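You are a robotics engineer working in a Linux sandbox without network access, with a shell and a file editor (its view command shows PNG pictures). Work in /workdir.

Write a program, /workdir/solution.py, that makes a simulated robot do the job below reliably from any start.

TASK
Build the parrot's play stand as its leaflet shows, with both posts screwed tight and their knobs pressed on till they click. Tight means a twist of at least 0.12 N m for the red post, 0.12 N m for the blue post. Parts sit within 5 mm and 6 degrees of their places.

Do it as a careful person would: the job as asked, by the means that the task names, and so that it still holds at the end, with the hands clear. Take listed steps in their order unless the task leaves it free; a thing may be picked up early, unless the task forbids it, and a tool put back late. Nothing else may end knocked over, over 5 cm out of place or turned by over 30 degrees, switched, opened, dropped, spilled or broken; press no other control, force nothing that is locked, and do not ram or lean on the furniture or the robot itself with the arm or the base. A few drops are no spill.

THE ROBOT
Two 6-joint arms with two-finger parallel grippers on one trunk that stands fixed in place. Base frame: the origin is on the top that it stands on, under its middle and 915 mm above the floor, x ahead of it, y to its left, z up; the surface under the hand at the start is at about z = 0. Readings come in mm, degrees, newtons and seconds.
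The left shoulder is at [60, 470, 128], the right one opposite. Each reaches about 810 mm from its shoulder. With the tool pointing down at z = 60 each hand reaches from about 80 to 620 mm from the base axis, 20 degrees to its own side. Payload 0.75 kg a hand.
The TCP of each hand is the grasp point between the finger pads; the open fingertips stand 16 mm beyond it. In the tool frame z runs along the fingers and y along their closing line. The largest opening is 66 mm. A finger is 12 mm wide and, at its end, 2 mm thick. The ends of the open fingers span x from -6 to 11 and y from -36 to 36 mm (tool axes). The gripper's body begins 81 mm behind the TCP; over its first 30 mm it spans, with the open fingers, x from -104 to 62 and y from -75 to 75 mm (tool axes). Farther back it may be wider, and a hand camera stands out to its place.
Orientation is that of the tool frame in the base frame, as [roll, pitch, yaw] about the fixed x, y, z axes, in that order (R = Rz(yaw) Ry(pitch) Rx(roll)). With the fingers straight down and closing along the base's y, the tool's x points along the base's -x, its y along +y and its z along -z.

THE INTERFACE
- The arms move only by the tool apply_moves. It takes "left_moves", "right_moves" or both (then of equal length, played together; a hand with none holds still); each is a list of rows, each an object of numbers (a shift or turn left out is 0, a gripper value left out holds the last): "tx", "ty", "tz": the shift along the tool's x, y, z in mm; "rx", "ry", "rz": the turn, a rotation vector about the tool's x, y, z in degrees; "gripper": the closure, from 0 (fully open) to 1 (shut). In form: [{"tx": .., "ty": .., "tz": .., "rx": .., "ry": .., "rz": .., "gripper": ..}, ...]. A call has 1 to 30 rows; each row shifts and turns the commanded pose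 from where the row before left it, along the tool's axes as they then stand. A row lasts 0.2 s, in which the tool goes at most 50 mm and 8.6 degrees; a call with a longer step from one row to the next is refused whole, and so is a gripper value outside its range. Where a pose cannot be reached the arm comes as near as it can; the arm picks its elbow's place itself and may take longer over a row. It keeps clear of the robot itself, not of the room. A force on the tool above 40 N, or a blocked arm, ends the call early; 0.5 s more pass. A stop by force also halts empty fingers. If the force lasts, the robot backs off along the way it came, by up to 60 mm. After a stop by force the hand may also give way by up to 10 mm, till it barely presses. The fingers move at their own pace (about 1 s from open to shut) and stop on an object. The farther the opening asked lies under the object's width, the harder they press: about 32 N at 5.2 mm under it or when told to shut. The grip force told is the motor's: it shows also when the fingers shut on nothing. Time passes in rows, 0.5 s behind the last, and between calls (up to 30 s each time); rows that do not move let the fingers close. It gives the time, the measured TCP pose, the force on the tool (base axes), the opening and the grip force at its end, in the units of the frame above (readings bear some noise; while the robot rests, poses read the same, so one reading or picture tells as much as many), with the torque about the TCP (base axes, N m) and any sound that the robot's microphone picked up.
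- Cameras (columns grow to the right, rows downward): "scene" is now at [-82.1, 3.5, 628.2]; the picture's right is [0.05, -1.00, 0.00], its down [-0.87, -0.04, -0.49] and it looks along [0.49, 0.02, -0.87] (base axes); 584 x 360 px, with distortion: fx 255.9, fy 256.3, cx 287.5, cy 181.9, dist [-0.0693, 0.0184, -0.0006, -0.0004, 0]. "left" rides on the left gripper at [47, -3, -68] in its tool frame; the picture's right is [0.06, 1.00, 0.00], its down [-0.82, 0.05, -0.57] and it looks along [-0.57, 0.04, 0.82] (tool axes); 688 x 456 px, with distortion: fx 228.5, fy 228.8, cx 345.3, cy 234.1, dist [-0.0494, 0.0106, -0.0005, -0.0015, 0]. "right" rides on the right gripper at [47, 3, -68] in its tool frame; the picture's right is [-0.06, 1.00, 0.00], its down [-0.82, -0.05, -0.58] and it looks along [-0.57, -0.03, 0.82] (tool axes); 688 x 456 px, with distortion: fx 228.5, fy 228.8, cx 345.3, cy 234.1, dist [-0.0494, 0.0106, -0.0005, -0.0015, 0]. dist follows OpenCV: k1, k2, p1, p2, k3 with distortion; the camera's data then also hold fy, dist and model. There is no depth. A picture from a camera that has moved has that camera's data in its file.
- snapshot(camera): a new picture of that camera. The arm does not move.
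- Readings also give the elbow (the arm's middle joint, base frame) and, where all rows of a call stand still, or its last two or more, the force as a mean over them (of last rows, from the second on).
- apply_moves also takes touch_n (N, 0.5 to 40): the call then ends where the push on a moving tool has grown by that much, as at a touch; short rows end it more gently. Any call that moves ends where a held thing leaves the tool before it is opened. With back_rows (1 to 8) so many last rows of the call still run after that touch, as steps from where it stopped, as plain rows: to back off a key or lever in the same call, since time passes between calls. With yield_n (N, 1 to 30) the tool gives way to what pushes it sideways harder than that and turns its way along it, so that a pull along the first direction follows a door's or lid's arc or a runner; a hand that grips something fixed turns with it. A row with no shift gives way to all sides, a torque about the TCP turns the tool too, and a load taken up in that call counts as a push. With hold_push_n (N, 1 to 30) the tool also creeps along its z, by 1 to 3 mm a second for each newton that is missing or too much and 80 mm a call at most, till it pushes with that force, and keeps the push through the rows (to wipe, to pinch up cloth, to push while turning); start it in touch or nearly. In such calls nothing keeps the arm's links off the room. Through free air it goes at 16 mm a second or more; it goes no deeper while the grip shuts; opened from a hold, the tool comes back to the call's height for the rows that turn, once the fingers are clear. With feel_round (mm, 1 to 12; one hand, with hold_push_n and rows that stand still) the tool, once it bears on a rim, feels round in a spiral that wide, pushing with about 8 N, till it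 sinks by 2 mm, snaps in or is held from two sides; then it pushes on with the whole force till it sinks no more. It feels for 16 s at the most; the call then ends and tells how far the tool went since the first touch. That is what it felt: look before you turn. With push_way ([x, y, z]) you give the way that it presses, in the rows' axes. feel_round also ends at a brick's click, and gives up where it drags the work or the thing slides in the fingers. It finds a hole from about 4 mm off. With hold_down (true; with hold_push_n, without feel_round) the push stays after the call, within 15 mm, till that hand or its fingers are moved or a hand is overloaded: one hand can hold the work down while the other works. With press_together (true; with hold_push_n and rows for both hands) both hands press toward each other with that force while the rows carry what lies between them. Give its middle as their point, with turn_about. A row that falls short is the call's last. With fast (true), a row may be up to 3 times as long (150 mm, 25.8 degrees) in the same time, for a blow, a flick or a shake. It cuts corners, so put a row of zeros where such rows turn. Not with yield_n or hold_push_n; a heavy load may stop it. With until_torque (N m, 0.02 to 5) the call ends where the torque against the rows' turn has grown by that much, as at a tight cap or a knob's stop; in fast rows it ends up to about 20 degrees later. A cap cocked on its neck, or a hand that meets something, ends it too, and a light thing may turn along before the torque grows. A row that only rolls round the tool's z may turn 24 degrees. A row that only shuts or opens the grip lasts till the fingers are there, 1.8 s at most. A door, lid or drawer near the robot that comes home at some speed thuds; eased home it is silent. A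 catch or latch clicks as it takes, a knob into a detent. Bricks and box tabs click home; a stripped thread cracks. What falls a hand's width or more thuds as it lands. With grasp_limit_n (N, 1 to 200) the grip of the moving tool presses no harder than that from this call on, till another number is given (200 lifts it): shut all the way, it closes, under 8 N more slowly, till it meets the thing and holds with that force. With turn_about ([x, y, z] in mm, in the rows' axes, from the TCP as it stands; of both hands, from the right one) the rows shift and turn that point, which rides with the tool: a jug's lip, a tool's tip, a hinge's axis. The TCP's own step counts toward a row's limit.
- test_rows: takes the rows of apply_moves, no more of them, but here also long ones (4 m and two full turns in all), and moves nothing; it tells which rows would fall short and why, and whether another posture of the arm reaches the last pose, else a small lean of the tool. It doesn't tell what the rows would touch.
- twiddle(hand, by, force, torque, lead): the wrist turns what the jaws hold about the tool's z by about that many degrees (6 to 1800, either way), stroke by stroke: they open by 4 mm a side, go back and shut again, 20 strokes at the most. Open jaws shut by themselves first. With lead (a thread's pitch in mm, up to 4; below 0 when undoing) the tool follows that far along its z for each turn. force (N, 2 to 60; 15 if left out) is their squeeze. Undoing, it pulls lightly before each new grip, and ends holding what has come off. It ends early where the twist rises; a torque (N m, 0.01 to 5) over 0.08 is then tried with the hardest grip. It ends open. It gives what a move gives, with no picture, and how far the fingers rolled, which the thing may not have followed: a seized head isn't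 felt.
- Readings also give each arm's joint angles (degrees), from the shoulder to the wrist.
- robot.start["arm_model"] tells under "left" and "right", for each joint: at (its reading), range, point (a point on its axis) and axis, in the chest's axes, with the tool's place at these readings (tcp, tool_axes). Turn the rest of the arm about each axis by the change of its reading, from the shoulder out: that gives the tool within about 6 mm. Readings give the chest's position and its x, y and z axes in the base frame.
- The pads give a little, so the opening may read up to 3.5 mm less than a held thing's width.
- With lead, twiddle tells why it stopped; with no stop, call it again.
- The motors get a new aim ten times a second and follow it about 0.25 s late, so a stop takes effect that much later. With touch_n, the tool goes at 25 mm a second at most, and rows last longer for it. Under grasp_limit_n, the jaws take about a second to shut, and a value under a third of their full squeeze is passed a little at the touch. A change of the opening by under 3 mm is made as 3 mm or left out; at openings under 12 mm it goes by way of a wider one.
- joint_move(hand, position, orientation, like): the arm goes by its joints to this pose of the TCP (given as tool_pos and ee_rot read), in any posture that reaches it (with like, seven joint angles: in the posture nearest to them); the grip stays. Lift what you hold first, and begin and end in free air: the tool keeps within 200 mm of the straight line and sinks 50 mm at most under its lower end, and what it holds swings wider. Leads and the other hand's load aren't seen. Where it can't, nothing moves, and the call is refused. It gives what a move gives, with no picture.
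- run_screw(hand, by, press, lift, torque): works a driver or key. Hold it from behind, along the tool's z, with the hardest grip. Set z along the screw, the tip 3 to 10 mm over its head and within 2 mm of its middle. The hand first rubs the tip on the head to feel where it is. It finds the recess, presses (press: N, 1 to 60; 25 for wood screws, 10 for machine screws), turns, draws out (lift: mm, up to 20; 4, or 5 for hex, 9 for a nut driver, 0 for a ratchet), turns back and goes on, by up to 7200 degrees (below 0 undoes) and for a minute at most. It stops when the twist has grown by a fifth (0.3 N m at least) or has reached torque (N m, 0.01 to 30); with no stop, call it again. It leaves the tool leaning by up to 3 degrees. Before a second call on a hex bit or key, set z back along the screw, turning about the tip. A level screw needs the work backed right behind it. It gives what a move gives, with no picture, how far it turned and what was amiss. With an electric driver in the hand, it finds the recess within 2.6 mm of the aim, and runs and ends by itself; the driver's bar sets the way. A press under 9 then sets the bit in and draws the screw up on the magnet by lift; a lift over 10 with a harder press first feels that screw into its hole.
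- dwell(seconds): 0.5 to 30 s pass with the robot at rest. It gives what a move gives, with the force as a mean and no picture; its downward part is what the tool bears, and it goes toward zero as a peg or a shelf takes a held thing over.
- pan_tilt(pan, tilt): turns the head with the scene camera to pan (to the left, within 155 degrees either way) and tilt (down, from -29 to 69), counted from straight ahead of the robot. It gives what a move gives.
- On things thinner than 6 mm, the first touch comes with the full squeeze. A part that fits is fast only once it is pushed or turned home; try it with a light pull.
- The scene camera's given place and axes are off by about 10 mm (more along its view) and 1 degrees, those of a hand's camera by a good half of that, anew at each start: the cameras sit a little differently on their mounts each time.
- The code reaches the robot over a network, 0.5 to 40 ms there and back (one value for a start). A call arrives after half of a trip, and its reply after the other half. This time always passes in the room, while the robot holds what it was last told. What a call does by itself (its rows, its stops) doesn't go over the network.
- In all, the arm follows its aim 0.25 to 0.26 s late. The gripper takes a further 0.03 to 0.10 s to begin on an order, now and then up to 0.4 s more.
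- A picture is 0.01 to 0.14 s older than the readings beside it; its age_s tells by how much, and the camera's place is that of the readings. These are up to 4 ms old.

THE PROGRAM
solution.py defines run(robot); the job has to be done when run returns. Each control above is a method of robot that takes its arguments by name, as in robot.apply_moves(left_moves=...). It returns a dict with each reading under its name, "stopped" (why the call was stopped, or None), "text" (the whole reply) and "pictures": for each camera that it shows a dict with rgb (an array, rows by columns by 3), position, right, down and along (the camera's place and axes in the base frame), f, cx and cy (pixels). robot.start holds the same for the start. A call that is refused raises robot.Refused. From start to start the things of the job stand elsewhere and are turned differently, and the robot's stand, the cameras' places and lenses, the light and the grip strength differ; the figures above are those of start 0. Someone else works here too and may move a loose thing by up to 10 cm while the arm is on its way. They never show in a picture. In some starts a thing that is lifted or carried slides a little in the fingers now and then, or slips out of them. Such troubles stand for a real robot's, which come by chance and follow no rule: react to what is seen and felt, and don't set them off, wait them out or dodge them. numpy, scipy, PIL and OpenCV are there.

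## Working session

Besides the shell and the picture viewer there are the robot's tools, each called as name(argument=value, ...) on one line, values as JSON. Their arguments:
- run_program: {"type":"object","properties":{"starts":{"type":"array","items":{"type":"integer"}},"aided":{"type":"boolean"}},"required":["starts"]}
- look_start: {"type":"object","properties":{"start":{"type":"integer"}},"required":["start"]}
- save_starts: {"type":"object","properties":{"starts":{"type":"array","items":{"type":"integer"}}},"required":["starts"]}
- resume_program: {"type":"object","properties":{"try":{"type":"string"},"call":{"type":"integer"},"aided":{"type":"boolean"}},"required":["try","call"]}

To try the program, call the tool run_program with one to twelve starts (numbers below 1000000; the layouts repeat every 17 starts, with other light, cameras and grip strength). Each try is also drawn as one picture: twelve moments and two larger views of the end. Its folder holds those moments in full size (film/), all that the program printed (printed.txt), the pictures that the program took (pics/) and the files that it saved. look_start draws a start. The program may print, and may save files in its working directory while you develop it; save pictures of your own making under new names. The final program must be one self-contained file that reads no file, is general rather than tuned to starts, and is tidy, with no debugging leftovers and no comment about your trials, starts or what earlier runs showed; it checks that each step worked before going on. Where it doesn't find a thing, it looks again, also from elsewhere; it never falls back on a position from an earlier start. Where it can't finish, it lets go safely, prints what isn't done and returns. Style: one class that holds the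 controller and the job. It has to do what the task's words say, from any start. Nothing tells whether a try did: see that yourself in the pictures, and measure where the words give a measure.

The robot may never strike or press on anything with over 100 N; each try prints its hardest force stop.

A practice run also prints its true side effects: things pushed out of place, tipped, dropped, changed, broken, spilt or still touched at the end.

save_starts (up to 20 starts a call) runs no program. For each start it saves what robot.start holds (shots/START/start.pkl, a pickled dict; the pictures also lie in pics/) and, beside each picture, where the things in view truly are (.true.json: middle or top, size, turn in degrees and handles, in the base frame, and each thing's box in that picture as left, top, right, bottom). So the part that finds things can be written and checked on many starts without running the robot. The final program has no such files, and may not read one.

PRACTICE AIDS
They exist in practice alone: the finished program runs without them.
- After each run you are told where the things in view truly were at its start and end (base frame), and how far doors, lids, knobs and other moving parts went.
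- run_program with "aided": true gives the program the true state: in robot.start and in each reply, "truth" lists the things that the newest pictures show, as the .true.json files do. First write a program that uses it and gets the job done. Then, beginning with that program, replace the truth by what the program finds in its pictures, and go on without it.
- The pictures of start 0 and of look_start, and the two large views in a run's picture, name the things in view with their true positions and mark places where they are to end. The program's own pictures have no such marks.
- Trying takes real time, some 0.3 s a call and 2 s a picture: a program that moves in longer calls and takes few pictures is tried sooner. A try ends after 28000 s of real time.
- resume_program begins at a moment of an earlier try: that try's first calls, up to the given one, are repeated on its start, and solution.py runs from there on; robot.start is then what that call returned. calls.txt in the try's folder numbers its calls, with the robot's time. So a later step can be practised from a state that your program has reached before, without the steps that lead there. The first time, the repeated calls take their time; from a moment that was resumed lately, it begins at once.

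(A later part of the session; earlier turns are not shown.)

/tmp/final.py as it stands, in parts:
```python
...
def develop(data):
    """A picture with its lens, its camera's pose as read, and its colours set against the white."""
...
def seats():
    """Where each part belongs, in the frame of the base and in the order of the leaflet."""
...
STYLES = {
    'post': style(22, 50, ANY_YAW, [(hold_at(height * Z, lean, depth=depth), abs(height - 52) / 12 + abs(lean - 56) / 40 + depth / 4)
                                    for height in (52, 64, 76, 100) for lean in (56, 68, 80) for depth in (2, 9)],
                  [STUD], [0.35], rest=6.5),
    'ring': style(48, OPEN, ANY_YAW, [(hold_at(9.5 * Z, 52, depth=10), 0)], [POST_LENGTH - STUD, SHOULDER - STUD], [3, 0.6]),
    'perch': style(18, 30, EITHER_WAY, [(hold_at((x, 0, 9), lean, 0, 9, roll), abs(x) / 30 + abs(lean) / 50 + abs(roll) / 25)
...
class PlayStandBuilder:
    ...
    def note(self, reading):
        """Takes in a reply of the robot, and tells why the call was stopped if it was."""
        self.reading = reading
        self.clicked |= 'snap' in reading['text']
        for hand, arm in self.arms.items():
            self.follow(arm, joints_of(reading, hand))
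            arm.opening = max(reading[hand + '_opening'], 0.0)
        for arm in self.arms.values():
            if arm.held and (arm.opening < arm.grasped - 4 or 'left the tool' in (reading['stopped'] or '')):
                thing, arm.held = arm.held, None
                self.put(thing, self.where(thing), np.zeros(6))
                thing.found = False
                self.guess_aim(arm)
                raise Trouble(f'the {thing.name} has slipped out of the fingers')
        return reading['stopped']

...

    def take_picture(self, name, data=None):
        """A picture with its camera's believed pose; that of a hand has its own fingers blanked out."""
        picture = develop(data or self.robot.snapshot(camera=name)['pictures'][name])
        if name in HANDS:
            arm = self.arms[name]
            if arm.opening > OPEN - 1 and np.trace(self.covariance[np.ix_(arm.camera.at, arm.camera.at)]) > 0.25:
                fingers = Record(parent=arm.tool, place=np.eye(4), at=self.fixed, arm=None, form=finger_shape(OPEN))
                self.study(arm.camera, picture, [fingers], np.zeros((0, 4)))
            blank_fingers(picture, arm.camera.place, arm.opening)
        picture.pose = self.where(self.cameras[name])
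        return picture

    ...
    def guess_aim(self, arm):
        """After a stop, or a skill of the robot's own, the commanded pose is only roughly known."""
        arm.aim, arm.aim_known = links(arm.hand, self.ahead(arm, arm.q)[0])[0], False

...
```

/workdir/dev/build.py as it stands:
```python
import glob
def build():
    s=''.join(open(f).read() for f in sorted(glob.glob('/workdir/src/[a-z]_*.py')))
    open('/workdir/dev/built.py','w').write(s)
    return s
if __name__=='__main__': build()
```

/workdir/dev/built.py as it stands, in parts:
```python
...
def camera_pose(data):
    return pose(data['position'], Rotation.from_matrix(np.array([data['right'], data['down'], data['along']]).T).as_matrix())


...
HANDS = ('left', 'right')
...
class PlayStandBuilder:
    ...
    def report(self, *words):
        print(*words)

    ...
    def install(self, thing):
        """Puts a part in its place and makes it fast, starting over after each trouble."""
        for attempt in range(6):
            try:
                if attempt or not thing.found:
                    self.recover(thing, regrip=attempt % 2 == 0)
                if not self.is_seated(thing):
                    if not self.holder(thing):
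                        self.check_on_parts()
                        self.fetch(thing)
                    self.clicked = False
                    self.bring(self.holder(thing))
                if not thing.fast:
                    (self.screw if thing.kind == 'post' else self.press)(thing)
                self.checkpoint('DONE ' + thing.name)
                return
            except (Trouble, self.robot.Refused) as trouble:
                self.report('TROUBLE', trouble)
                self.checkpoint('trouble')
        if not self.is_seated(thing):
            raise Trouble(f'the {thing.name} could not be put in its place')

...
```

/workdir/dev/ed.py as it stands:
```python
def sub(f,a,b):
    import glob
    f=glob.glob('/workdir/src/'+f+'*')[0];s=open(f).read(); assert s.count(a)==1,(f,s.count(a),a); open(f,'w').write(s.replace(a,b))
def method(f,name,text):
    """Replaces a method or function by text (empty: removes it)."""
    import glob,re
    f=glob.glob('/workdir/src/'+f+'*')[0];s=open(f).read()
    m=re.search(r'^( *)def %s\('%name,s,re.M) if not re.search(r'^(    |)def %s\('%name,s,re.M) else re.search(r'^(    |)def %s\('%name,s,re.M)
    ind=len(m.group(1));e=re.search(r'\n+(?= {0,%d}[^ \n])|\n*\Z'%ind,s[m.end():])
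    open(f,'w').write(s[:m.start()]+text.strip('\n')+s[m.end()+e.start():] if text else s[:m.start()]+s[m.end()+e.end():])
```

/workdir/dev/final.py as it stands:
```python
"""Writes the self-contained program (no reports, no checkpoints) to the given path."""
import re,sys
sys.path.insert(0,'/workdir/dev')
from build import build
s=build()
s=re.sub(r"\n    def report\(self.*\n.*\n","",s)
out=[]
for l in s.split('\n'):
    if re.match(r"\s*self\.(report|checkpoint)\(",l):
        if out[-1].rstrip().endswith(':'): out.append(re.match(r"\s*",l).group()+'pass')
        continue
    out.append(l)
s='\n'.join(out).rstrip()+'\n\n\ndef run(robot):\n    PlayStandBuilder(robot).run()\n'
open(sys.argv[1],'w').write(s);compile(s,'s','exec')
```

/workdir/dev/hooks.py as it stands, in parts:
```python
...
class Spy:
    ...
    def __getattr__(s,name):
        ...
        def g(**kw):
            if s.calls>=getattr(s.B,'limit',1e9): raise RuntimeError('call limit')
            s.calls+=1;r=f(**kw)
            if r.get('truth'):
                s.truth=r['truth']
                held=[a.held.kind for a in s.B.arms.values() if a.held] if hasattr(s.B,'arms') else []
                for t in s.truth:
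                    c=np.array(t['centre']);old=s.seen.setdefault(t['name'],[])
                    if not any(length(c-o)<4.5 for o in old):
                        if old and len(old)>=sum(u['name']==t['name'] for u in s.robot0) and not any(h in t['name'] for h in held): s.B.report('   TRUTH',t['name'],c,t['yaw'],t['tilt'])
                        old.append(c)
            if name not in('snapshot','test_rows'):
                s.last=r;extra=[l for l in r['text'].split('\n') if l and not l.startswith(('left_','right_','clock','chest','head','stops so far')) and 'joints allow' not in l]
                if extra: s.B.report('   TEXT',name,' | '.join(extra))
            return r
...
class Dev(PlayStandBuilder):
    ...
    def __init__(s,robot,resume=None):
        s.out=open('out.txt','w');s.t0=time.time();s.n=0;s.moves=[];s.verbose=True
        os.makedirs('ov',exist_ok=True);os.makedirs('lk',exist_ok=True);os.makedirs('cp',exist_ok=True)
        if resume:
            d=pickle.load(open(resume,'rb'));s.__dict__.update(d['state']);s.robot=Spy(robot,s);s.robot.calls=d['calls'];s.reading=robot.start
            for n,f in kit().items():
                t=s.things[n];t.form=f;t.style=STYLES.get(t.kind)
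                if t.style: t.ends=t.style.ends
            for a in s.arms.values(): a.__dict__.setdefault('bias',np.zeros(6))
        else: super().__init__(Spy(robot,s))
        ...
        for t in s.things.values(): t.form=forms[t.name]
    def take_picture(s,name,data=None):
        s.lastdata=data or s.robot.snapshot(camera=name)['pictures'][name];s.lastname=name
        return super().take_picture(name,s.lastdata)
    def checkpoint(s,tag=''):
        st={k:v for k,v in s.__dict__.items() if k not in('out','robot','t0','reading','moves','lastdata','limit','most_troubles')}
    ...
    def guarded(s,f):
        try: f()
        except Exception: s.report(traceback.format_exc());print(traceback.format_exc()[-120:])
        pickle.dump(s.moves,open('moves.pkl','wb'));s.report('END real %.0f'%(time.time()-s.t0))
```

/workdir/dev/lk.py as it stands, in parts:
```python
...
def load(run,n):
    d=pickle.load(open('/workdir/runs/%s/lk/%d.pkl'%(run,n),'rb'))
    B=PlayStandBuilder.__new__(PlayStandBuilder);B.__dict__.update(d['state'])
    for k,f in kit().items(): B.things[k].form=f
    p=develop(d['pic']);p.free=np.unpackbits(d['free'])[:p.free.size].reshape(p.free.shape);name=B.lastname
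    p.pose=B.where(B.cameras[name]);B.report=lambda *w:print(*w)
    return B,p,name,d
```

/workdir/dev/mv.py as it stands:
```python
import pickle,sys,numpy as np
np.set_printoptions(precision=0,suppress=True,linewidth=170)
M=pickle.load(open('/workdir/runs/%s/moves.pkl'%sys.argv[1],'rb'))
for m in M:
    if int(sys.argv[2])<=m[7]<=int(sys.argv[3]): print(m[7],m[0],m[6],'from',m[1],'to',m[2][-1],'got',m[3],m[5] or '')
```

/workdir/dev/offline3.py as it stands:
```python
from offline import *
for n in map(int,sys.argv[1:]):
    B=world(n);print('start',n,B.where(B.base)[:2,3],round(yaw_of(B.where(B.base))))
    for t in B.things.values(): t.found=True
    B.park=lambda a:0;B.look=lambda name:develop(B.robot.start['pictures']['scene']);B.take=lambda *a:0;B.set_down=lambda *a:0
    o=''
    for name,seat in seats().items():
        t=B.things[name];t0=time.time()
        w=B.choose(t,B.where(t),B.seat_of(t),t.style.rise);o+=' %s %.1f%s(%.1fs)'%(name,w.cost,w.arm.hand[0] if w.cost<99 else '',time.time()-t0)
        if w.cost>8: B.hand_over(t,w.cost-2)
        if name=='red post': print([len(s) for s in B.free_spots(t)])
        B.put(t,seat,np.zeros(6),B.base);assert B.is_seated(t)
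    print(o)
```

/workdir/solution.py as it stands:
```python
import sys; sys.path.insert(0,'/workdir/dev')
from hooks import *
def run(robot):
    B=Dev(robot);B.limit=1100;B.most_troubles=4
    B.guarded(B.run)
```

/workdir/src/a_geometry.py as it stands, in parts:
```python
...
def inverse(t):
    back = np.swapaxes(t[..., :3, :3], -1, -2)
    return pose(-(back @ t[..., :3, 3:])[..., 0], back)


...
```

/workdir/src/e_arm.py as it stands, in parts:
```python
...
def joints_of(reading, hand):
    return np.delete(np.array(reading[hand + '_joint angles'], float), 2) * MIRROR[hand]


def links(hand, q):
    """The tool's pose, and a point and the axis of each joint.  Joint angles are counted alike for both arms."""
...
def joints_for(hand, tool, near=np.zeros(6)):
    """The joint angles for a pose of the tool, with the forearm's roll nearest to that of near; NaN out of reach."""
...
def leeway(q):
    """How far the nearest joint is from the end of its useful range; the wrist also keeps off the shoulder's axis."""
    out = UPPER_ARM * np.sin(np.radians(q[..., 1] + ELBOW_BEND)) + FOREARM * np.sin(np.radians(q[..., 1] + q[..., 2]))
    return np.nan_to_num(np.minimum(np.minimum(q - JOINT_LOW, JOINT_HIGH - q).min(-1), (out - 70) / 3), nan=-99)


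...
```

```bash
cd /workdir/dev; cat > /tmp/e3.py <<'E'
import sys;sys.path.insert(0,'/workdir/dev')
from ed import *
sub('f',"def take_picture(self, name, data=None):","def take_picture(self, name):")
sub('f',"develop(data or self.robot.snapshot(camera=name)['pictures'][name])","develop(self.robot.snapshot(camera=name)['pictures'][name])")
s=open('hooks.py').read()
s=s.replace("""    def take_picture(s,name,data=None):
        s.lastdata=data or s.robot.snapshot(camera=name)['pictures'][name];s.lastname=name
        return super().take_picture(name,s.lastdata)
""","")
s=s.replace("""            s.calls+=1;r=f(**kw)
""","""            s.calls+=1;r=f(**kw)
            if name=='snapshot': s.B.lastname=kw['camera'];s.B.lastdata=r['pictures'][kw['camera']]
""")
s=s.replace("a.__dict__.setdefault('bias',np.zeros(6))","a.__dict__.setdefault('calibrated',True)")
s=s.replace("t=s.things[n];t.form=f;t.style=STYLES.get(t.kind)","t=s.things[n];t.form=f;t.style=STYLES.get(t.kind);t.seat=seats().get(n)")
open('hooks.py','w').write(s)
E
python3 /tmp/e3.py; python3 offline3.py 0 1 4 7 12 2>&1 | cut -c1-400 | tail -30; cd ..; python3 dev/final.py solution.py; grep -n -B2 "  pass$" solution.py
```

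```text
start 0 [263. -74.] -173
[0, 40]
 red post 2.4l(0.2s) blue post 2.3l(0.2s) yellow ring 7.0r(0.0s) green ring 4.9l(0.0s) perch 5.4r(0.1s) red knob 3.7l(0.0s) blue knob 2.3l(0.0s) side 1 1.7r(0.0s) side 2 1.3r(0.0s) rung 1 0.2r(0.1s) rung 2 0.2r(0.1s) rung 3 0.4r(0.1s) rung 4 0.2r(0.0s) cup 1 1.2l(0.1s) cup 2 0.2l(0.1s)
start 1 [267. -90.] -90
[0, 40]
hand over 0.0360796323007694 [197. -90.  26.] left
 red post 2.1l(0.2s) blue post 2.4l(0.2s) yellow ring 5.5r(0.0s) green ring 6.2r(0.0s) perch 3.0r(0.1s) red knob 0.1l(0.0s) blue knob inf(0.0s) side 1 1.2r(0.0s) side 2 1.8r(0.0s) rung 1 0.1r(0.1s) rung 2 0.1r(0.1s) rung 3 0.0r(0.1s) rung 4 0.1r(0.0s) cup 1 0.0l(0.1s) cup 2 4.3r(0.1s)
start 4 [ 238. -112.] -3
[0, 40]
hand over 1.348818375583472 [68. 92.  0.] left
 red post 2.2l(0.2s) blue post 2.0l(0.3s) yellow ring 5.5r(0.0s) green ring 5.3l(0.0s) perch 2.0r(0.1s) red knob 0.0l(0.0s) blue knob 0.9l(0.0s) side 1 1.1r(0.0s) side 2 1.3r(0.0s) rung 1 0.2r(0.1s) rung 2 0.2r(0.1s) rung 3 0.1r(0.1s) rung 4 0.2r(0.0s) cup 1 4.2l(0.0s) cup 2 inf(0.0s)
start 7 [285. -91.] -91
[0, 40]
hand over 0.07390607173070066 [215.01 -89.78  26.  ] left
 red post 2.3l(0.2s) blue post 2.9l(0.3s) yellow ring 5.4r(0.0s) green ring 6.9r(0.0s) perch 2.2r(0.1s) red knob 0.7l(0.0s) blue knob inf(0.0s) side 1 1.2r(0.0s) side 2 1.6r(0.0s) rung 1 0.1r(0.1s) rung 2 0.1r(0.1s) rung 3 0.1r(0.1s) rung 4 0.1r(0.0s) cup 1 0.0l(0.1s) cup 2 5.2r(0.1s)
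start 12 [225. -79.] 7
[0, 40]
hand over 3.0999735314853627 [ 52. 108.   0.] left
 red post 2.4l(0.2s) blue post 2.2l(0.3s) yellow ring 5.5r(0.0s) green ring 5.6l(0.0s) perch 1.0l(0.1s) red knob 0.0l(0.1s) blue knob 0.3l(0.0s) side 1 1.2r(0.0s) side 2 1.2r(0.0s) rung 1 0.2r(0.1s) rung 2 0.2r(0.1s) rung 3 0.1r(0.1s) rung 4 0.2r(0.0s) cup 1 5.4l(0.0s) cup 2 inf(0.1s)
1062-        if (self.find(name, picture, thing, area_around(middle[:2], 125), anyhow=True) and thing.share > match[0] + 0.2
1063-                and length((apply(self.where(thing), thing.form.middle) - middle)[:2]) > 5):
1064:            pass
--
1204-            arm.aim_known = True
1205-        except self.robot.Refused as refusal:
1206:            pass
--
1576-        _, way, spot = best
1577-        if way:
1578:            pass
--
1672-            way = self.choose(thing, self.where(thing), self.seat_of(thing), thing.style.rise)
1673-            if way.cost < (np.inf if attempt else 8):
1674:                pass
--
1863-                return
1864-            except (Trouble, self.robot.Refused) as trouble:
1865:                pass
```

```bash
cd /workdir/dev; cat > /tmp/e4.py <<'E'
import sys;sys.path.insert(0,'/workdir/dev')
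from ed import *
sub('g',"""        self.guess_aim(arm)
        try:
            self.note(self.robot.joint_move(""","""        self.guess_aim(arm)
        with suppress(self.robot.Refused):
            self.note(self.robot.joint_move(""")
sub('g',"""        except self.robot.Refused as refusal:
            self.report('refused', refusal)
""","")
sub('j',"""                self.report('TROUBLE', trouble)
""","""                print(f'Trouble with the {thing.name}: {trouble}')
                self.report('TROUBLE', trouble)
""")
s=open('final.py').read()
s=s.replace("""        if out[-1].rstrip().endswith(':'): out.append(re.match(r"\\s*",l).group()+'pass')
""","")
open('final.py','w').write(s)
E
python3 /tmp/e4.py; cd ..; python3 dev/final.py solution.py; grep -c "" solution.py; grep -n "report\|checkpoint" solution.py; for r in runs/0[0-3]* ; do rm -rf $r/lk $r/pics $r/ov; done; df -h . | tail -1; cp -r src src_044
```

```text
1911
/dev/vda        252G  9.6G   72G  12% /
```

run_program(starts=[41,35])

```text
start 41: the program ran to its end; ended at 186 s after 131 calls; force stops 0; side effects: gym blue post is still touched; picture: runs/044_start41/film.png
truly, at the start (base frame, mm): play stand base middle [285.0, -91.0, 18.0], turned -91.0 degrees; ladder side middle [358.0, -364.0, 72.0], turned 0.0 degrees; ladder side middle [418.0, -363.0, 72.0], turned 0.0 degrees; ladder rung middle [258.0, -310.0, 12.0], turned -90.0 degrees; ladder rung middle [258.0, -370.0, 12.0], turned -90.0 degrees; ladder rung middle [258.0, -430.0, 12.0], turned -90.0 degrees; ladder rung middle [258.0, -490.0, 12.0], turned -90.0 degrees; treat cup middle [171.0, 336.0, 22.0], turned -100.0 degrees; treat cup middle [155.0, 247.0, 22.0], turned -100.0 degrees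; yellow chew ring middle [398.0, -483.0, 13.0], turned -90.0 degrees; green chew ring middle [231.0, 198.0, 13.0], turned -100.0 degrees; perch middle [225.0, 136.0, 14.0], turned -10.0 degrees; red post middle [341.0, 306.0, 111.0], turned -100.0 degrees; red knob middle [256.0, 331.0, 18.0], turned -100.0 degrees; blue post middle [328.0, 232.0, 111.0], turned -100.0 degrees; blue knob middle [245.0, 270.0, 18.0], turned -100.0 degrees
truly, at the end (base frame, mm): play stand base middle [281.0, -86.0, 18.0], turned -88.0 degrees; ladder side middle [358.0, -364.0, 72.0], turned 0.0 degrees; ladder side middle [418.0, -363.0, 72.0], turned 0.0 degrees; ladder rung middle [258.0, -310.0, 12.0], turned -90.0 degrees; ladder rung middle [258.0, -370.0, 12.0], turned -90.0 degrees; ladder rung middle [258.0, -430.0, 12.0], turned -90.0 degrees; ladder rung middle [258.0, -490.0, 12.0], turned -90.0 degrees; treat cup middle [180.0, 331.0, 22.0], turned -102.0 degrees; treat cup middle [161.0, 243.0, 22.0], turned -102.0 degrees; yellow chew ring middle [398.0, -483.0, 13.0], turned -90.0 degrees; green chew ring middle [234.0, 191.0, 13.0], turned -102.0 degrees; perch middle [226.0, 130.0, 14.0], turned -12.0 degrees; red post middle [350.0, 25.0, 115.0], turned -37.0 degrees; blue post middle [356.0, -191.0, 128.0], turned 143.0 degrees; blue knob middle [252.0, 262.0, 18.0], turned -102.0 degrees; ladder tray middle [323.0, -399.0, 9.0], turned -90.0 degrees
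Trouble with the blue post: the left arm cannot reach
Trouble with the blue post: the left arm cannot reach
Trouble with the blue post: the left arm cannot reach
Trouble with the blue post: the left arm cannot reach
Trouble with the blue post: the left arm cannot reach
Trouble with the blue post: the left arm cannot reach
Giving up: the blue post could not be put in its place
the left arm cannot reach
Not done: blue post, yellow ring, green ring, perch, red knob, blue knob, side 1, side 2, rung 1, rung 2, rung 3, rung 4, cup 1, cup 2

start 35: the program ran to its end; ended at 918 s after 699 calls; force stops 0; side effects: none; picture: runs/044_start35/film.png
truly, at the start (base frame, mm): play stand base middle [267.0, -90.0, 18.0], turned -90.0 degrees; ladder side middle [362.0, -366.0, 72.0], turned 8.0 degrees; ladder side middle [421.0, -357.0, 72.0], turned 8.0 degrees; ladder rung middle [255.0, -327.0, 12.0], turned -82.0 degrees; ladder rung middle [264.0, -387.0, 12.0], turned -82.0 degrees; ladder rung middle [273.0, -446.0, 12.0], turned -82.0 degrees; ladder rung middle [281.0, -505.0, 12.0], turned -82.0 degrees; treat cup middle [182.0, 324.0, 22.0], turned -91.0 degrees; treat cup middle [179.0, 234.0, 22.0], turned -91.0 degrees; yellow chew ring middle [419.0, -479.0, 13.0], turned -82.0 degrees; green chew ring middle [262.0, 197.0, 13.0], turned -91.0 degrees; perch middle [265.0, 134.0, 14.0], turned -1.0 degrees; red post middle [354.0, 319.0, 111.0], turned -91.0 degrees; red knob middle [267.0, 332.0, 18.0], turned -91.0 degrees; blue post middle [353.0, 244.0, 111.0], turned -91.0 degrees; blue knob middle [265.0, 270.0, 18.0], turned -91.0 degrees
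truly, at the end (base frame, mm): play stand base middle [264.0, -86.0, 18.0], turned -90.0 degrees; ladder side middle [234.0, -41.0, 77.0], turned -90.0 degrees; ladder side middle [234.0, -131.0, 77.0], turned -90.0 degrees; ladder rung middle [181.0, -85.0, 52.0], turned 0.0 degrees; ladder rung middle [217.0, -86.0, 80.0], turned 0.0 degrees; ladder rung middle [252.0, -85.0, 108.0], turned 0.0 degrees; ladder rung middle [287.0, -85.0, 136.0], turned 0.0 degrees; treat cup middle [210.0, -188.0, 43.0], turned -150.0 degrees; treat cup middle [210.0, 17.0, 43.0], turned -105.0 degrees; yellow chew ring middle [336.0, 22.0, 34.0], turned -111.0 degrees; green chew ring middle [335.0, -195.0, 34.0], turned 134.0 degrees; perch middle [336.0, -86.0, 195.0], turned -90.0 degrees; red post middle [336.0, 22.0, 115.0], turned -27.0 degrees; red knob middle [336.0, 22.0, 218.0], turned -124.0 degrees; blue post middle [336.0, -194.0, 115.0], turned 147.0 degrees; blue knob middle [336.0, -194.0, 218.0], turned -150.0 degrees
Trouble with the red knob: the red knob is not where it was
The play stand is built.
```

View /workdir/runs/044_start41/film.png

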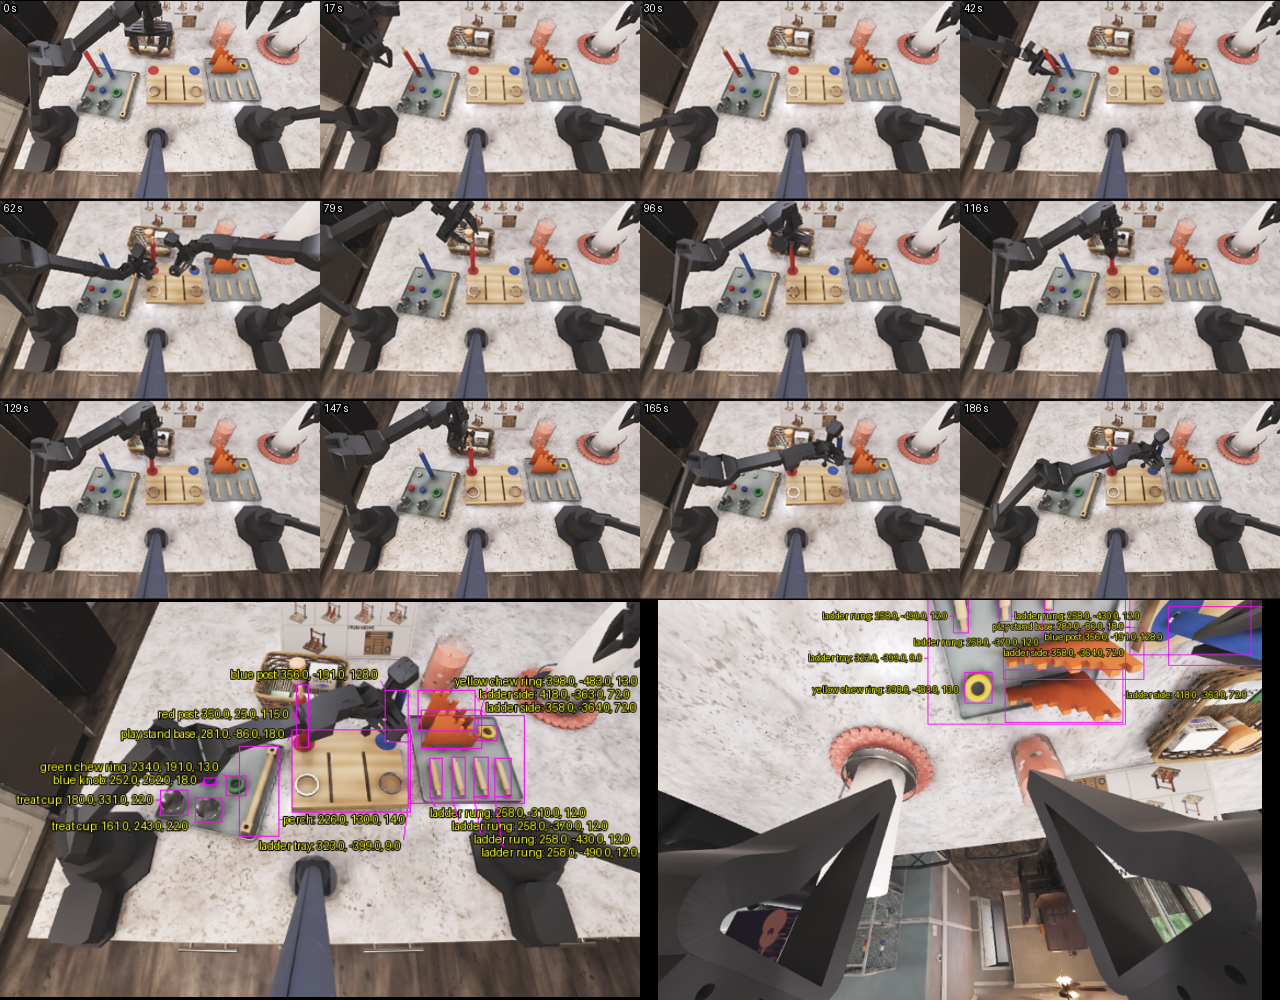

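```bash
cd /workdir; tail -42 runs/044_start41/calls.txt | tr '\n' ';'; ls runs/044_start41/pics | tail -30 | tr '\n' ' '
```

```text
90 138.1 s apply_moves;91 138.1 s snapshot;92 139.6 s apply_moves;93 142.1 s apply_moves;94 143.0 s apply_moves;95 143.1 s snapshot;96 145.5 s apply_moves;97 147.0 s apply_moves;98 147.1 s snapshot;99 148.3 s joint_move;100 151.7 s apply_moves;101 151.8 s snapshot;102 153.7 s apply_moves;103 153.7 s snapshot;104 155.2 s apply_moves;105 156.8 s apply_moves;106 156.8 s snapshot;107 164.8 s apply_moves;108 166.2 s apply_moves;109 166.2 s snapshot;110 170.5 s apply_moves;111 170.6 s snapshot;112 170.8 s snapshot;113 172.7 s apply_moves;114 172.7 s snapshot;115 173.1 s snapshot;116 174.7 s apply_moves;117 174.7 s snapshot;118 175.0 s snapshot;119 176.6 s apply_moves;120 176.6 s snapshot;121 176.9 s snapshot;122 178.5 s apply_moves;123 178.5 s snapshot;124 178.9 s snapshot;125 180.4 s apply_moves;126 180.4 s snapshot;127 180.9 s snapshot;128 182.3 s apply_moves;129 182.3 s snapshot;130 182.8 s snapshot;131 186.5 s apply_moves;131_left.json 131_left.png 133_left.json 133_left.png 134_right.json 134_right.png 136_left.json 136_left.png 137_right.json 137_right.png 140_left.json 140_left.png 141_right.json 141_right.png 143_left.json 143_left.png 144_right.json 144_right.png 146_left.json 146_left.png 147_right.json 147_right.png 149_left.json 149_left.png 150_right.json 150_right.png 152_left.json 152_left.png 153_right.json 153_right.png 
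```

```bash
cd /workdir; cat > dev/dev_solution.py <<'E'
import sys; sys.path.insert(0,'/workdir/dev')
from hooks import *
def run(robot):
    B=Dev(robot);B.limit=1300;B.most_troubles=9
    B.guarded(B.run)
E
sed 's/limit=1300/limit=135/' dev/dev_solution.py > solution.py; python3 - <<'E'
import pickle
s=pickle.load(open('/workdir/shots/1/start.pkl','rb'))
m=s['arm_model']['left']
print(m.keys() if isinstance(m,dict) else type(m))
for j in m['joints']: print(j['at'],j['range'])
E
```

```text
dict_keys(['at', 'range', 'point', 'axis', 'slides', 'tcp', 'tool_axes'])Traceback (most recent call last):
  File "<stdin>", line 5, in <module>
KeyError: 'joints'
```

run_program(starts=[41], aided=true)

```text
start 41: the program ran to its end; ended at 191 s after 135 calls; force stops 0; side effects: none; picture: runs/045_start41/film.png
truly, at the start (base frame, mm): play stand base middle [285.0, -91.0, 18.0], turned -91.0 degrees; ladder side middle [358.0, -364.0, 72.0], turned 0.0 degrees; ladder side middle [418.0, -363.0, 72.0], turned 0.0 degrees; ladder rung middle [258.0, -310.0, 12.0], turned -90.0 degrees; ladder rung middle [258.0, -370.0, 12.0], turned -90.0 degrees; ladder rung middle [258.0, -430.0, 12.0], turned -90.0 degrees; ladder rung middle [258.0, -490.0, 12.0], turned -90.0 degrees; treat cup middle [171.0, 336.0, 22.0], turned -100.0 degrees; treat cup middle [155.0, 247.0, 22.0], turned -100.0 degrees; yellow chew ring middle [398.0, -483.0, 13.0], turned -90.0 degrees; green chew ring middle [231.0, 198.0, 13.0], turned -100.0 degrees; perch middle [225.0, 136.0, 14.0], turned -10.0 degrees; red post middle [341.0, 306.0, 111.0], turned -100.0 degrees; red knob middle [256.0, 331.0, 18.0], turned -100.0 degrees; blue post middle [328.0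, 232.0, 111.0], turned -100.0 degrees; blue knob middle [245.0, 270.0, 18.0], turned -100.0 degrees
truly, at the end (base frame, mm): play stand base middle [284.0, -84.0, 18.0], turned -89.0 degrees; ladder side middle [358.0, -364.0, 72.0], turned 0.0 degrees; ladder side middle [418.0, -363.0, 72.0], turned 0.0 degrees; ladder rung middle [258.0, -310.0, 12.0], turned -90.0 degrees; ladder rung middle [258.0, -370.0, 12.0], turned -90.0 degrees; ladder rung middle [258.0, -430.0, 12.0], turned -90.0 degrees; ladder rung middle [258.0, -490.0, 12.0], turned -90.0 degrees; treat cup middle [171.0, 336.0, 22.0], turned -100.0 degrees; treat cup middle [155.0, 247.0, 22.0], turned -100.0 degrees; yellow chew ring middle [398.0, -483.0, 13.0], turned -90.0 degrees; green chew ring middle [231.0, 198.0, 13.0], turned -100.0 degrees; perch middle [225.0, 136.0, 14.0], turned -10.0 degrees; red post middle [355.0, 25.0, 115.0], turned -41.0 degrees; red knob middle [256.0, 331.0, 18.0], turned -100.0 degrees; blue post middle [358.0, -191.0, 121.0], turned 122.0 degrees; blue knob middle [245.0, 270.0, 18.0], turned -100.0 degrees
Error('call limit')
                                          ^^^^^^^^^^^^^^^^^^^^^^^^^^^^^^^^
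RuntimeError: call limit
```

```bash
cd /workdir; python3 - <<'E'
import pickle
s=pickle.load(open('/workdir/shots/1/start.pkl','rb'))
m=s['arm_model']['left']
print(m['at'],m['range']); print(s['arm_model']['right']['range'])
E
awk '$1>=92' runs/045_start41/out.txt | cut -c1-150 | head -50; cd dev; python3 mv.py 045_start41 92 135
```

```text
[63.17, 36.32, 0.0, 33.8, 0.05, 111.29, 62.71] [[-175.0, 175.0], [-104.0, 70.0], [0.0, 0.0], [2.0, 178.0], [-175.0, 175.0], [-105.0, 126.0], [-175.0, 175.0]]
[[-175.0, 175.0], [-104.0, 70.0], [0.0, 0.0], [2.0, 178.0], [-175.0, 175.0], [-105.0, 126.0], [-175.0, 175.0]]
  92   143   look left [ 0.68  0.16  0.4   0.1  -0.06 -0.01] bb:97/173 rp:71/121
  92   143   miss [ 4.57 -0.39  4.57 -0.39 -0.42 -0.22  2.42] 4.59
  94   145   look left [ 0.13  0.02  0.11 -0.03 -0.03 -0.02] bb:97/157 rp:74/119
  94   145   miss [ 0.44 -0.13  0.44 -0.13  0.08  1.3  -2.06] 0.46
  96   146   look left [-0.19 -0.15  0.21 -0.06  0.05 -0.  ] bb:96/157 rp:71/120
  96   146   miss [-0.42  0.57 -0.42  0.57  0.26  1.51 -1.19] 0.71
  98   147    TEXT apply_moves stopped in row 3 (left hand): the torque grew by the amount asked; the commanded pose is now the measured one
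  98   149 twist 0.17 6.1 -0.22 True -0.27
 100   150   look left [ 0.17 -0.06 -0.4   0.01  0.03  0.01] bb:98/186 rp:70/121
 100   150 height [-0.08 -0.07 -0.51 -0.05  0.05 -0.  ]
 102   154 CHECKPOINT DONE red post real 181
 103   154   look scene [-0.39  0.04 -0.32 -0.01 -0.04  0.01] bb:94/254 rp:77/51
 103   154 scene bb:94/254 rp:77/51 bp:91/53 rk:96/14 bk:100/14 yr:93/22 gr:100/27 pp:84/91 s1:91/71 s2:91/67 r1:86/35 r2:86/35 r3:68/35 r4:87/35 c1:8
 103   154 way blue post 2.24 left [-0.26  0.   55.19]
 106   160   look left [ 0.02 -0.14 -0.68  0.04 -0.   -0.02] 
 106   160 at hand 0.93 118.0
 106   160   miss [ 0.78  0.12  0.76  0.03 -0.35  0.04 -0.38] 0.79
 108   162   look left [-0.09  0.42 -0.48  0.12  0.07 -0.02] 
 108   162   miss [ 0.18 -0.03  0.17 -0.07 -0.13  0.14 -1.44] 0.18
 109   164 gripped blue post 19.6 25.0
 111   165   look left [ 0.    0.02 -0.08  0.02  0.   -0.03] bp:85/62
 111   165 in hand [-0.53 -0.07 -2.34  0.   -0.32  0.02]
 114   174   look left [-0.43  0.97 -0.45  0.09  0.17 -0.05] bb:77/70 bp:88/63
 114   174 slid [ 0.15 -0.06 -0.83  0.03  0.64 -0.05] 0.89 63.0
 114   174 CHECKPOINT hover real 210
 116   178   look left [-0.32  0.07  0.02  0.03  0.02 -0.04] bb:76/71 bp:90/62
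 117   178   look right [-0.65 -0.72 -1.17  0.05 -0.06  0.03] bb:83/306 bp:89/100
 117   178   aim [-2.07  2.94 -2.07  2.94  0.98  0.34 11.52] 3.6
 119   180   look left [ 0.79  0.09 -0.17 -0.05 -0.06  0.07] bb:73/71 bp:85/62
 120   180   look right [-0.13 -0.15 -0.21 -0.02  0.    0.02] bb:84/278 bp:80/118
 120   180   aim [-0.14  0.24 -0.14  0.24  1.45 -1.21  3.47] 0.28
 122   181   look left [-0.02  0.06  0.29 -0.06  0.03 -0.01] bb:74/70 bp:91/62
 123   181   look right [-0.02 -0.04  0.08 -0.01  0.01  0.03] bb:83/283 bp:80/117
 123   181   aim [ 0.23  0.22  0.23  0.22 -0.26  0.38  3.31] 0.32
 125   183   look left [-0.01 -0.1  -0.15  0.04 -0.08 -0.03] bb:76/77 bp:87/62
 126   183   look right [-0.07 -0.06 -0.12 -0.01  0.02  0.  ] bb:85/273 bp:79/119
 126   183 rim [ 0.95  0.33  0.95  0.33  0.08  0.32 -1.89] -1.89
 128   187   look left [-0.31 -0.17 -0.01 -0.03  0.04 -0.03] bb:75/87 bp:86/61
 129   187   look right [ 0.29 -0.01 -0.01 -0.07 -0.03  0.06] bb:84/270 bp:75/120
 129   187 rim [ 0.31  0.08  0.31  0.08 -0.16  0.15 -6.31] -6.31
 131   188   look left [-0.06 -0.08  0.15 -0.03 -0.02 -0.03] bb:94/86 bp:83/61
 132   188   look right [-0.15 -0.   -0.12  0.01  0.01 -0.05] bb:78/268 bp:76/120
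 132   188 rim [ 0.27 -0.12  0.27 -0.12 -0.05  0.1  -1.97] -1.97
 135   191   look left [-0.17  0.45  0.33  0.05 -0.01 -0.01] bb:87/104 bp:95/114
 135   191 Traceback (most recent call last):
  File "/workdir/dev/hooks.py", line 70, in guarded
    try: f()
         ~^^
  File "/workdir/dev/built.py", line 1933, in run
    self.build()
93 left 3 from [-57.  39.  45.   1.  94.  89.] to [-57.  39.  45.  -0.  94.  89.] got [-57.  39.  45.  -0.  94.  88.] 
95 left 3 from [-57.  39.  45.  -0.  94.  88.] to [-57.  39.  45.  -0.  94.  88.] got [-57.  39.  45.  -0.  95.  87.] 
102 left 5 from [ -57.   39.   46.   -0.   94. -114.] to [ -53.   34.   49.    1.   95. -111.] got [ -53.   34.   50.    1.   95. -111.] 
105 left 18 from [ -53.   34.   50.    1.   94. -111.] to [ -64.   34.   86.   36.  103. -140.] got [ -64.   33.   87.   36.  103. -140.] 
107 left 6 from [ -64.   33.   87.   36.  103. -140.] to [ -62.   32.   94.   37.   97. -142.] got [ -62.   32.   94.   37.   97. -142.] 
110 left 4 from [ -62.   32.   94.   37.   97. -142.] to [ -62.   29.   93.   37.  100. -139.] got [ -62.   29.   93.   37.  100. -139.] 
113 left 26 from [ -62.   29.   93.   37.  100. -139.] to [-69.  50.  52.  20.  21. -19.] got [-69.  51.  52.  20.  22. -20.] 
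115 right 12 from [ -8. -32. 100.  -0.  92.  -4.] to [ 41. -23. 138.   3.  40. -11.] got [ 41. -22. 138.   3.  40. -11.] 
118 left 3 from [-69.  51.  52.  20.  22. -20.] to [-69.  52.  52.  21.  20. -19.] got [-69.  52.  52.  21.  20. -18.] 
121 left 3 from [-69.  52.  52.  21.  20. -18.] to [-69.  51.  53.  22.  19. -21.] got [-69.  51.  53.  21.  19. -21.] 
124 left 3 from [-69.  51.  53.  21.  19. -21.] to [-69.  52.  53.  21.  19. -21.] got [-69.  52.  53.  22.  19. -22.] 
130 left 2 from [-68.  52.  53.  21.  19. -22.] to [-68.  52.  53.  21.  18. -21.] got [-68.  52.  53.  21.  19. -21.] 
134 left 4 from [-68.  52.  53.  20.  19. -20.] to [-69.  44.  65.  25.  16. -25.] got [-69.  44.  65.  26.  16. -26.] 
```

```bash
cd /workdir/dev; cat > jq2.py <<'E'
"""Joint angles (as read) at each hand picture of a run: jq2.py RUN from to"""
from core import *
import glob
run=sys.argv[1];a,b=map(int,sys.argv[2:4]);st=pickle.load(open('/workdir/shots/1/start.pkl','rb'))
M={h:inverse(links(h,joints_of(st,h))[0])@camera_pose(st['pictures'][h]) for h in HANDS}
for f in sorted(glob.glob('/workdir/runs/%s/pics/*.json'%run)):
    n,h=os.path.basename(f)[:-5].split('_')[:2]
    if a<=int(n)<=b and h in HANDS:
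        T=camera_pose(json.load(open(f)))@inverse(M[h]);q=joints_for(h,T);print(n,h,q.round(),T[:3,3].round(),leeway(q).round(1))
E
python3 jq2.py 044_start41 118 160; cd ..; python3 - <<'E'
import cv2,numpy as np
ims=[cv2.imread('/workdir/runs/044_start41/pics/%s.png'%n) for n in('131_left','134_right','152_left','153_right')]
cv2.imwrite('/workdir/dev/c.png',np.vstack([np.hstack(ims[:2]),np.hstack(ims[2:])]))
E
```

```text
121 left [ -69.   27.   98.   42.   93. -136.] [311. 199.  80.] 29.0
123 left [ -65.   27.  103.   44.   88. -137.] [327. 226.  61.] 30.6
127 left [ -65.   24.  102.   44.   91. -134.] [327. 226.  92.] 30.6
131 left [-69.  50.  50.  25.  22. -24.] [ 346. -207.  117.] 13.5
133 left [-69.  51.  50.  24.  22. -24.] [ 347. -207.  117.] 13.5
134 right [ 41. -22. 137.   2.  40. -10.] [ 280. -271.  117.] 30.8
136 left [-68.  52.  45.  14.  27. -14.] [ 352. -208.  116.] 11.6
137 right [ 41. -22. 137.   2.  40. -10.] [ 280. -271.  117.] 30.7
140 left [-68.  54.  42.  13.  30. -13.] [ 352. -208.  116.] 10.4
141 right [ 41. -22. 137.   2.  40. -10.] [ 280. -271.  117.] 30.7
143 left [-68.  54.  40.  12.  32. -12.] [ 353. -209.  116.] 9.6
144 right [ 41. -22. 137.   2.  40. -10.] [ 279. -271.  117.] 30.6
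146 left [-68.  55.  39.  12.  34. -12.] [ 353. -208.  116.] 8.9
147 right [ 41. -22. 137.   2.  40. -10.] [ 279. -271.  116.] 30.6
149 left [-68.  56.  35.  11.  37. -11.] [ 354. -209.  115.] 5.2
150 right [ 41. -22. 137.   2.  40. -10.] [ 279. -271.  116.] 30.5
152 left [-68.  57.  32.  10.  41. -10.] [ 353. -207.  115.] 2.4
153 right [ 41. -22. 138.   2.  40. -10.] [ 279. -271.  116.] 30.5
```

View /workdir/dev/c.png

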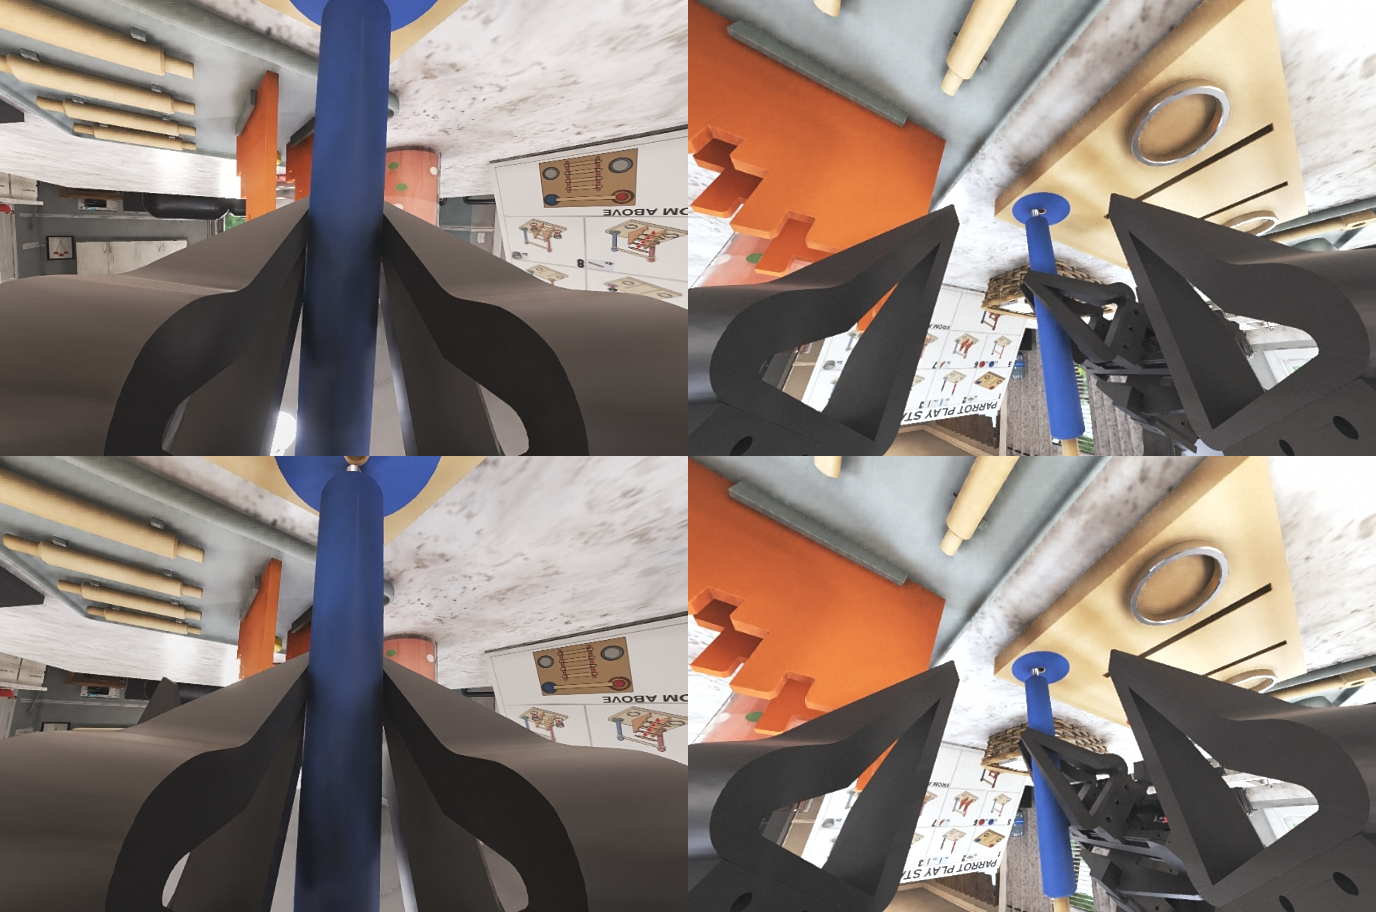

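```bash
cd /workdir; ls runs/044_start41/pics/*.png | xargs -n1 basename | awk -F_ '$1>=112 && $1<=131' | tr '\n' ' '; ls runs/045_start41/pics/*.png | xargs -n1 basename | awk -F_ '$1>=120 && $1<=140' | tr '\n' ' '; python3 - <<'E'
import cv2,numpy as np,glob
f=[x for x in sorted(glob.glob('/workdir/runs/045_start41/pics/*left.png')) if 124<int(x.split('/')[-1][:3])<140]
print(f)
ims=[cv2.imread('/workdir/runs/044_start41/pics/%s.png'%n) for n in('121_left','123_left','127_left','131_left')]+[cv2.imread(x) for x in f[:4]]
ims=[i[:330,170:520] for i in ims]
cv2.imwrite('/workdir/dev/c.png',np.vstack([np.hstack(ims[:4]),np.hstack(ims[4:])]))
E
```

```text
114_left.png 118_scene.png 121_left.png 123_left.png 127_left.png 131_left.png 121_left.png 124_scene.png 127_left.png 129_left.png 133_left.png 137_left.png 139_left.png 140_right.png ['/workdir/runs/045_start41/pics/127_left.png', '/workdir/runs/045_start41/pics/129_left.png', '/workdir/runs/045_start41/pics/133_left.png', '/workdir/runs/045_start41/pics/137_left.png', '/workdir/runs/045_start41/pics/139_left.png']
```

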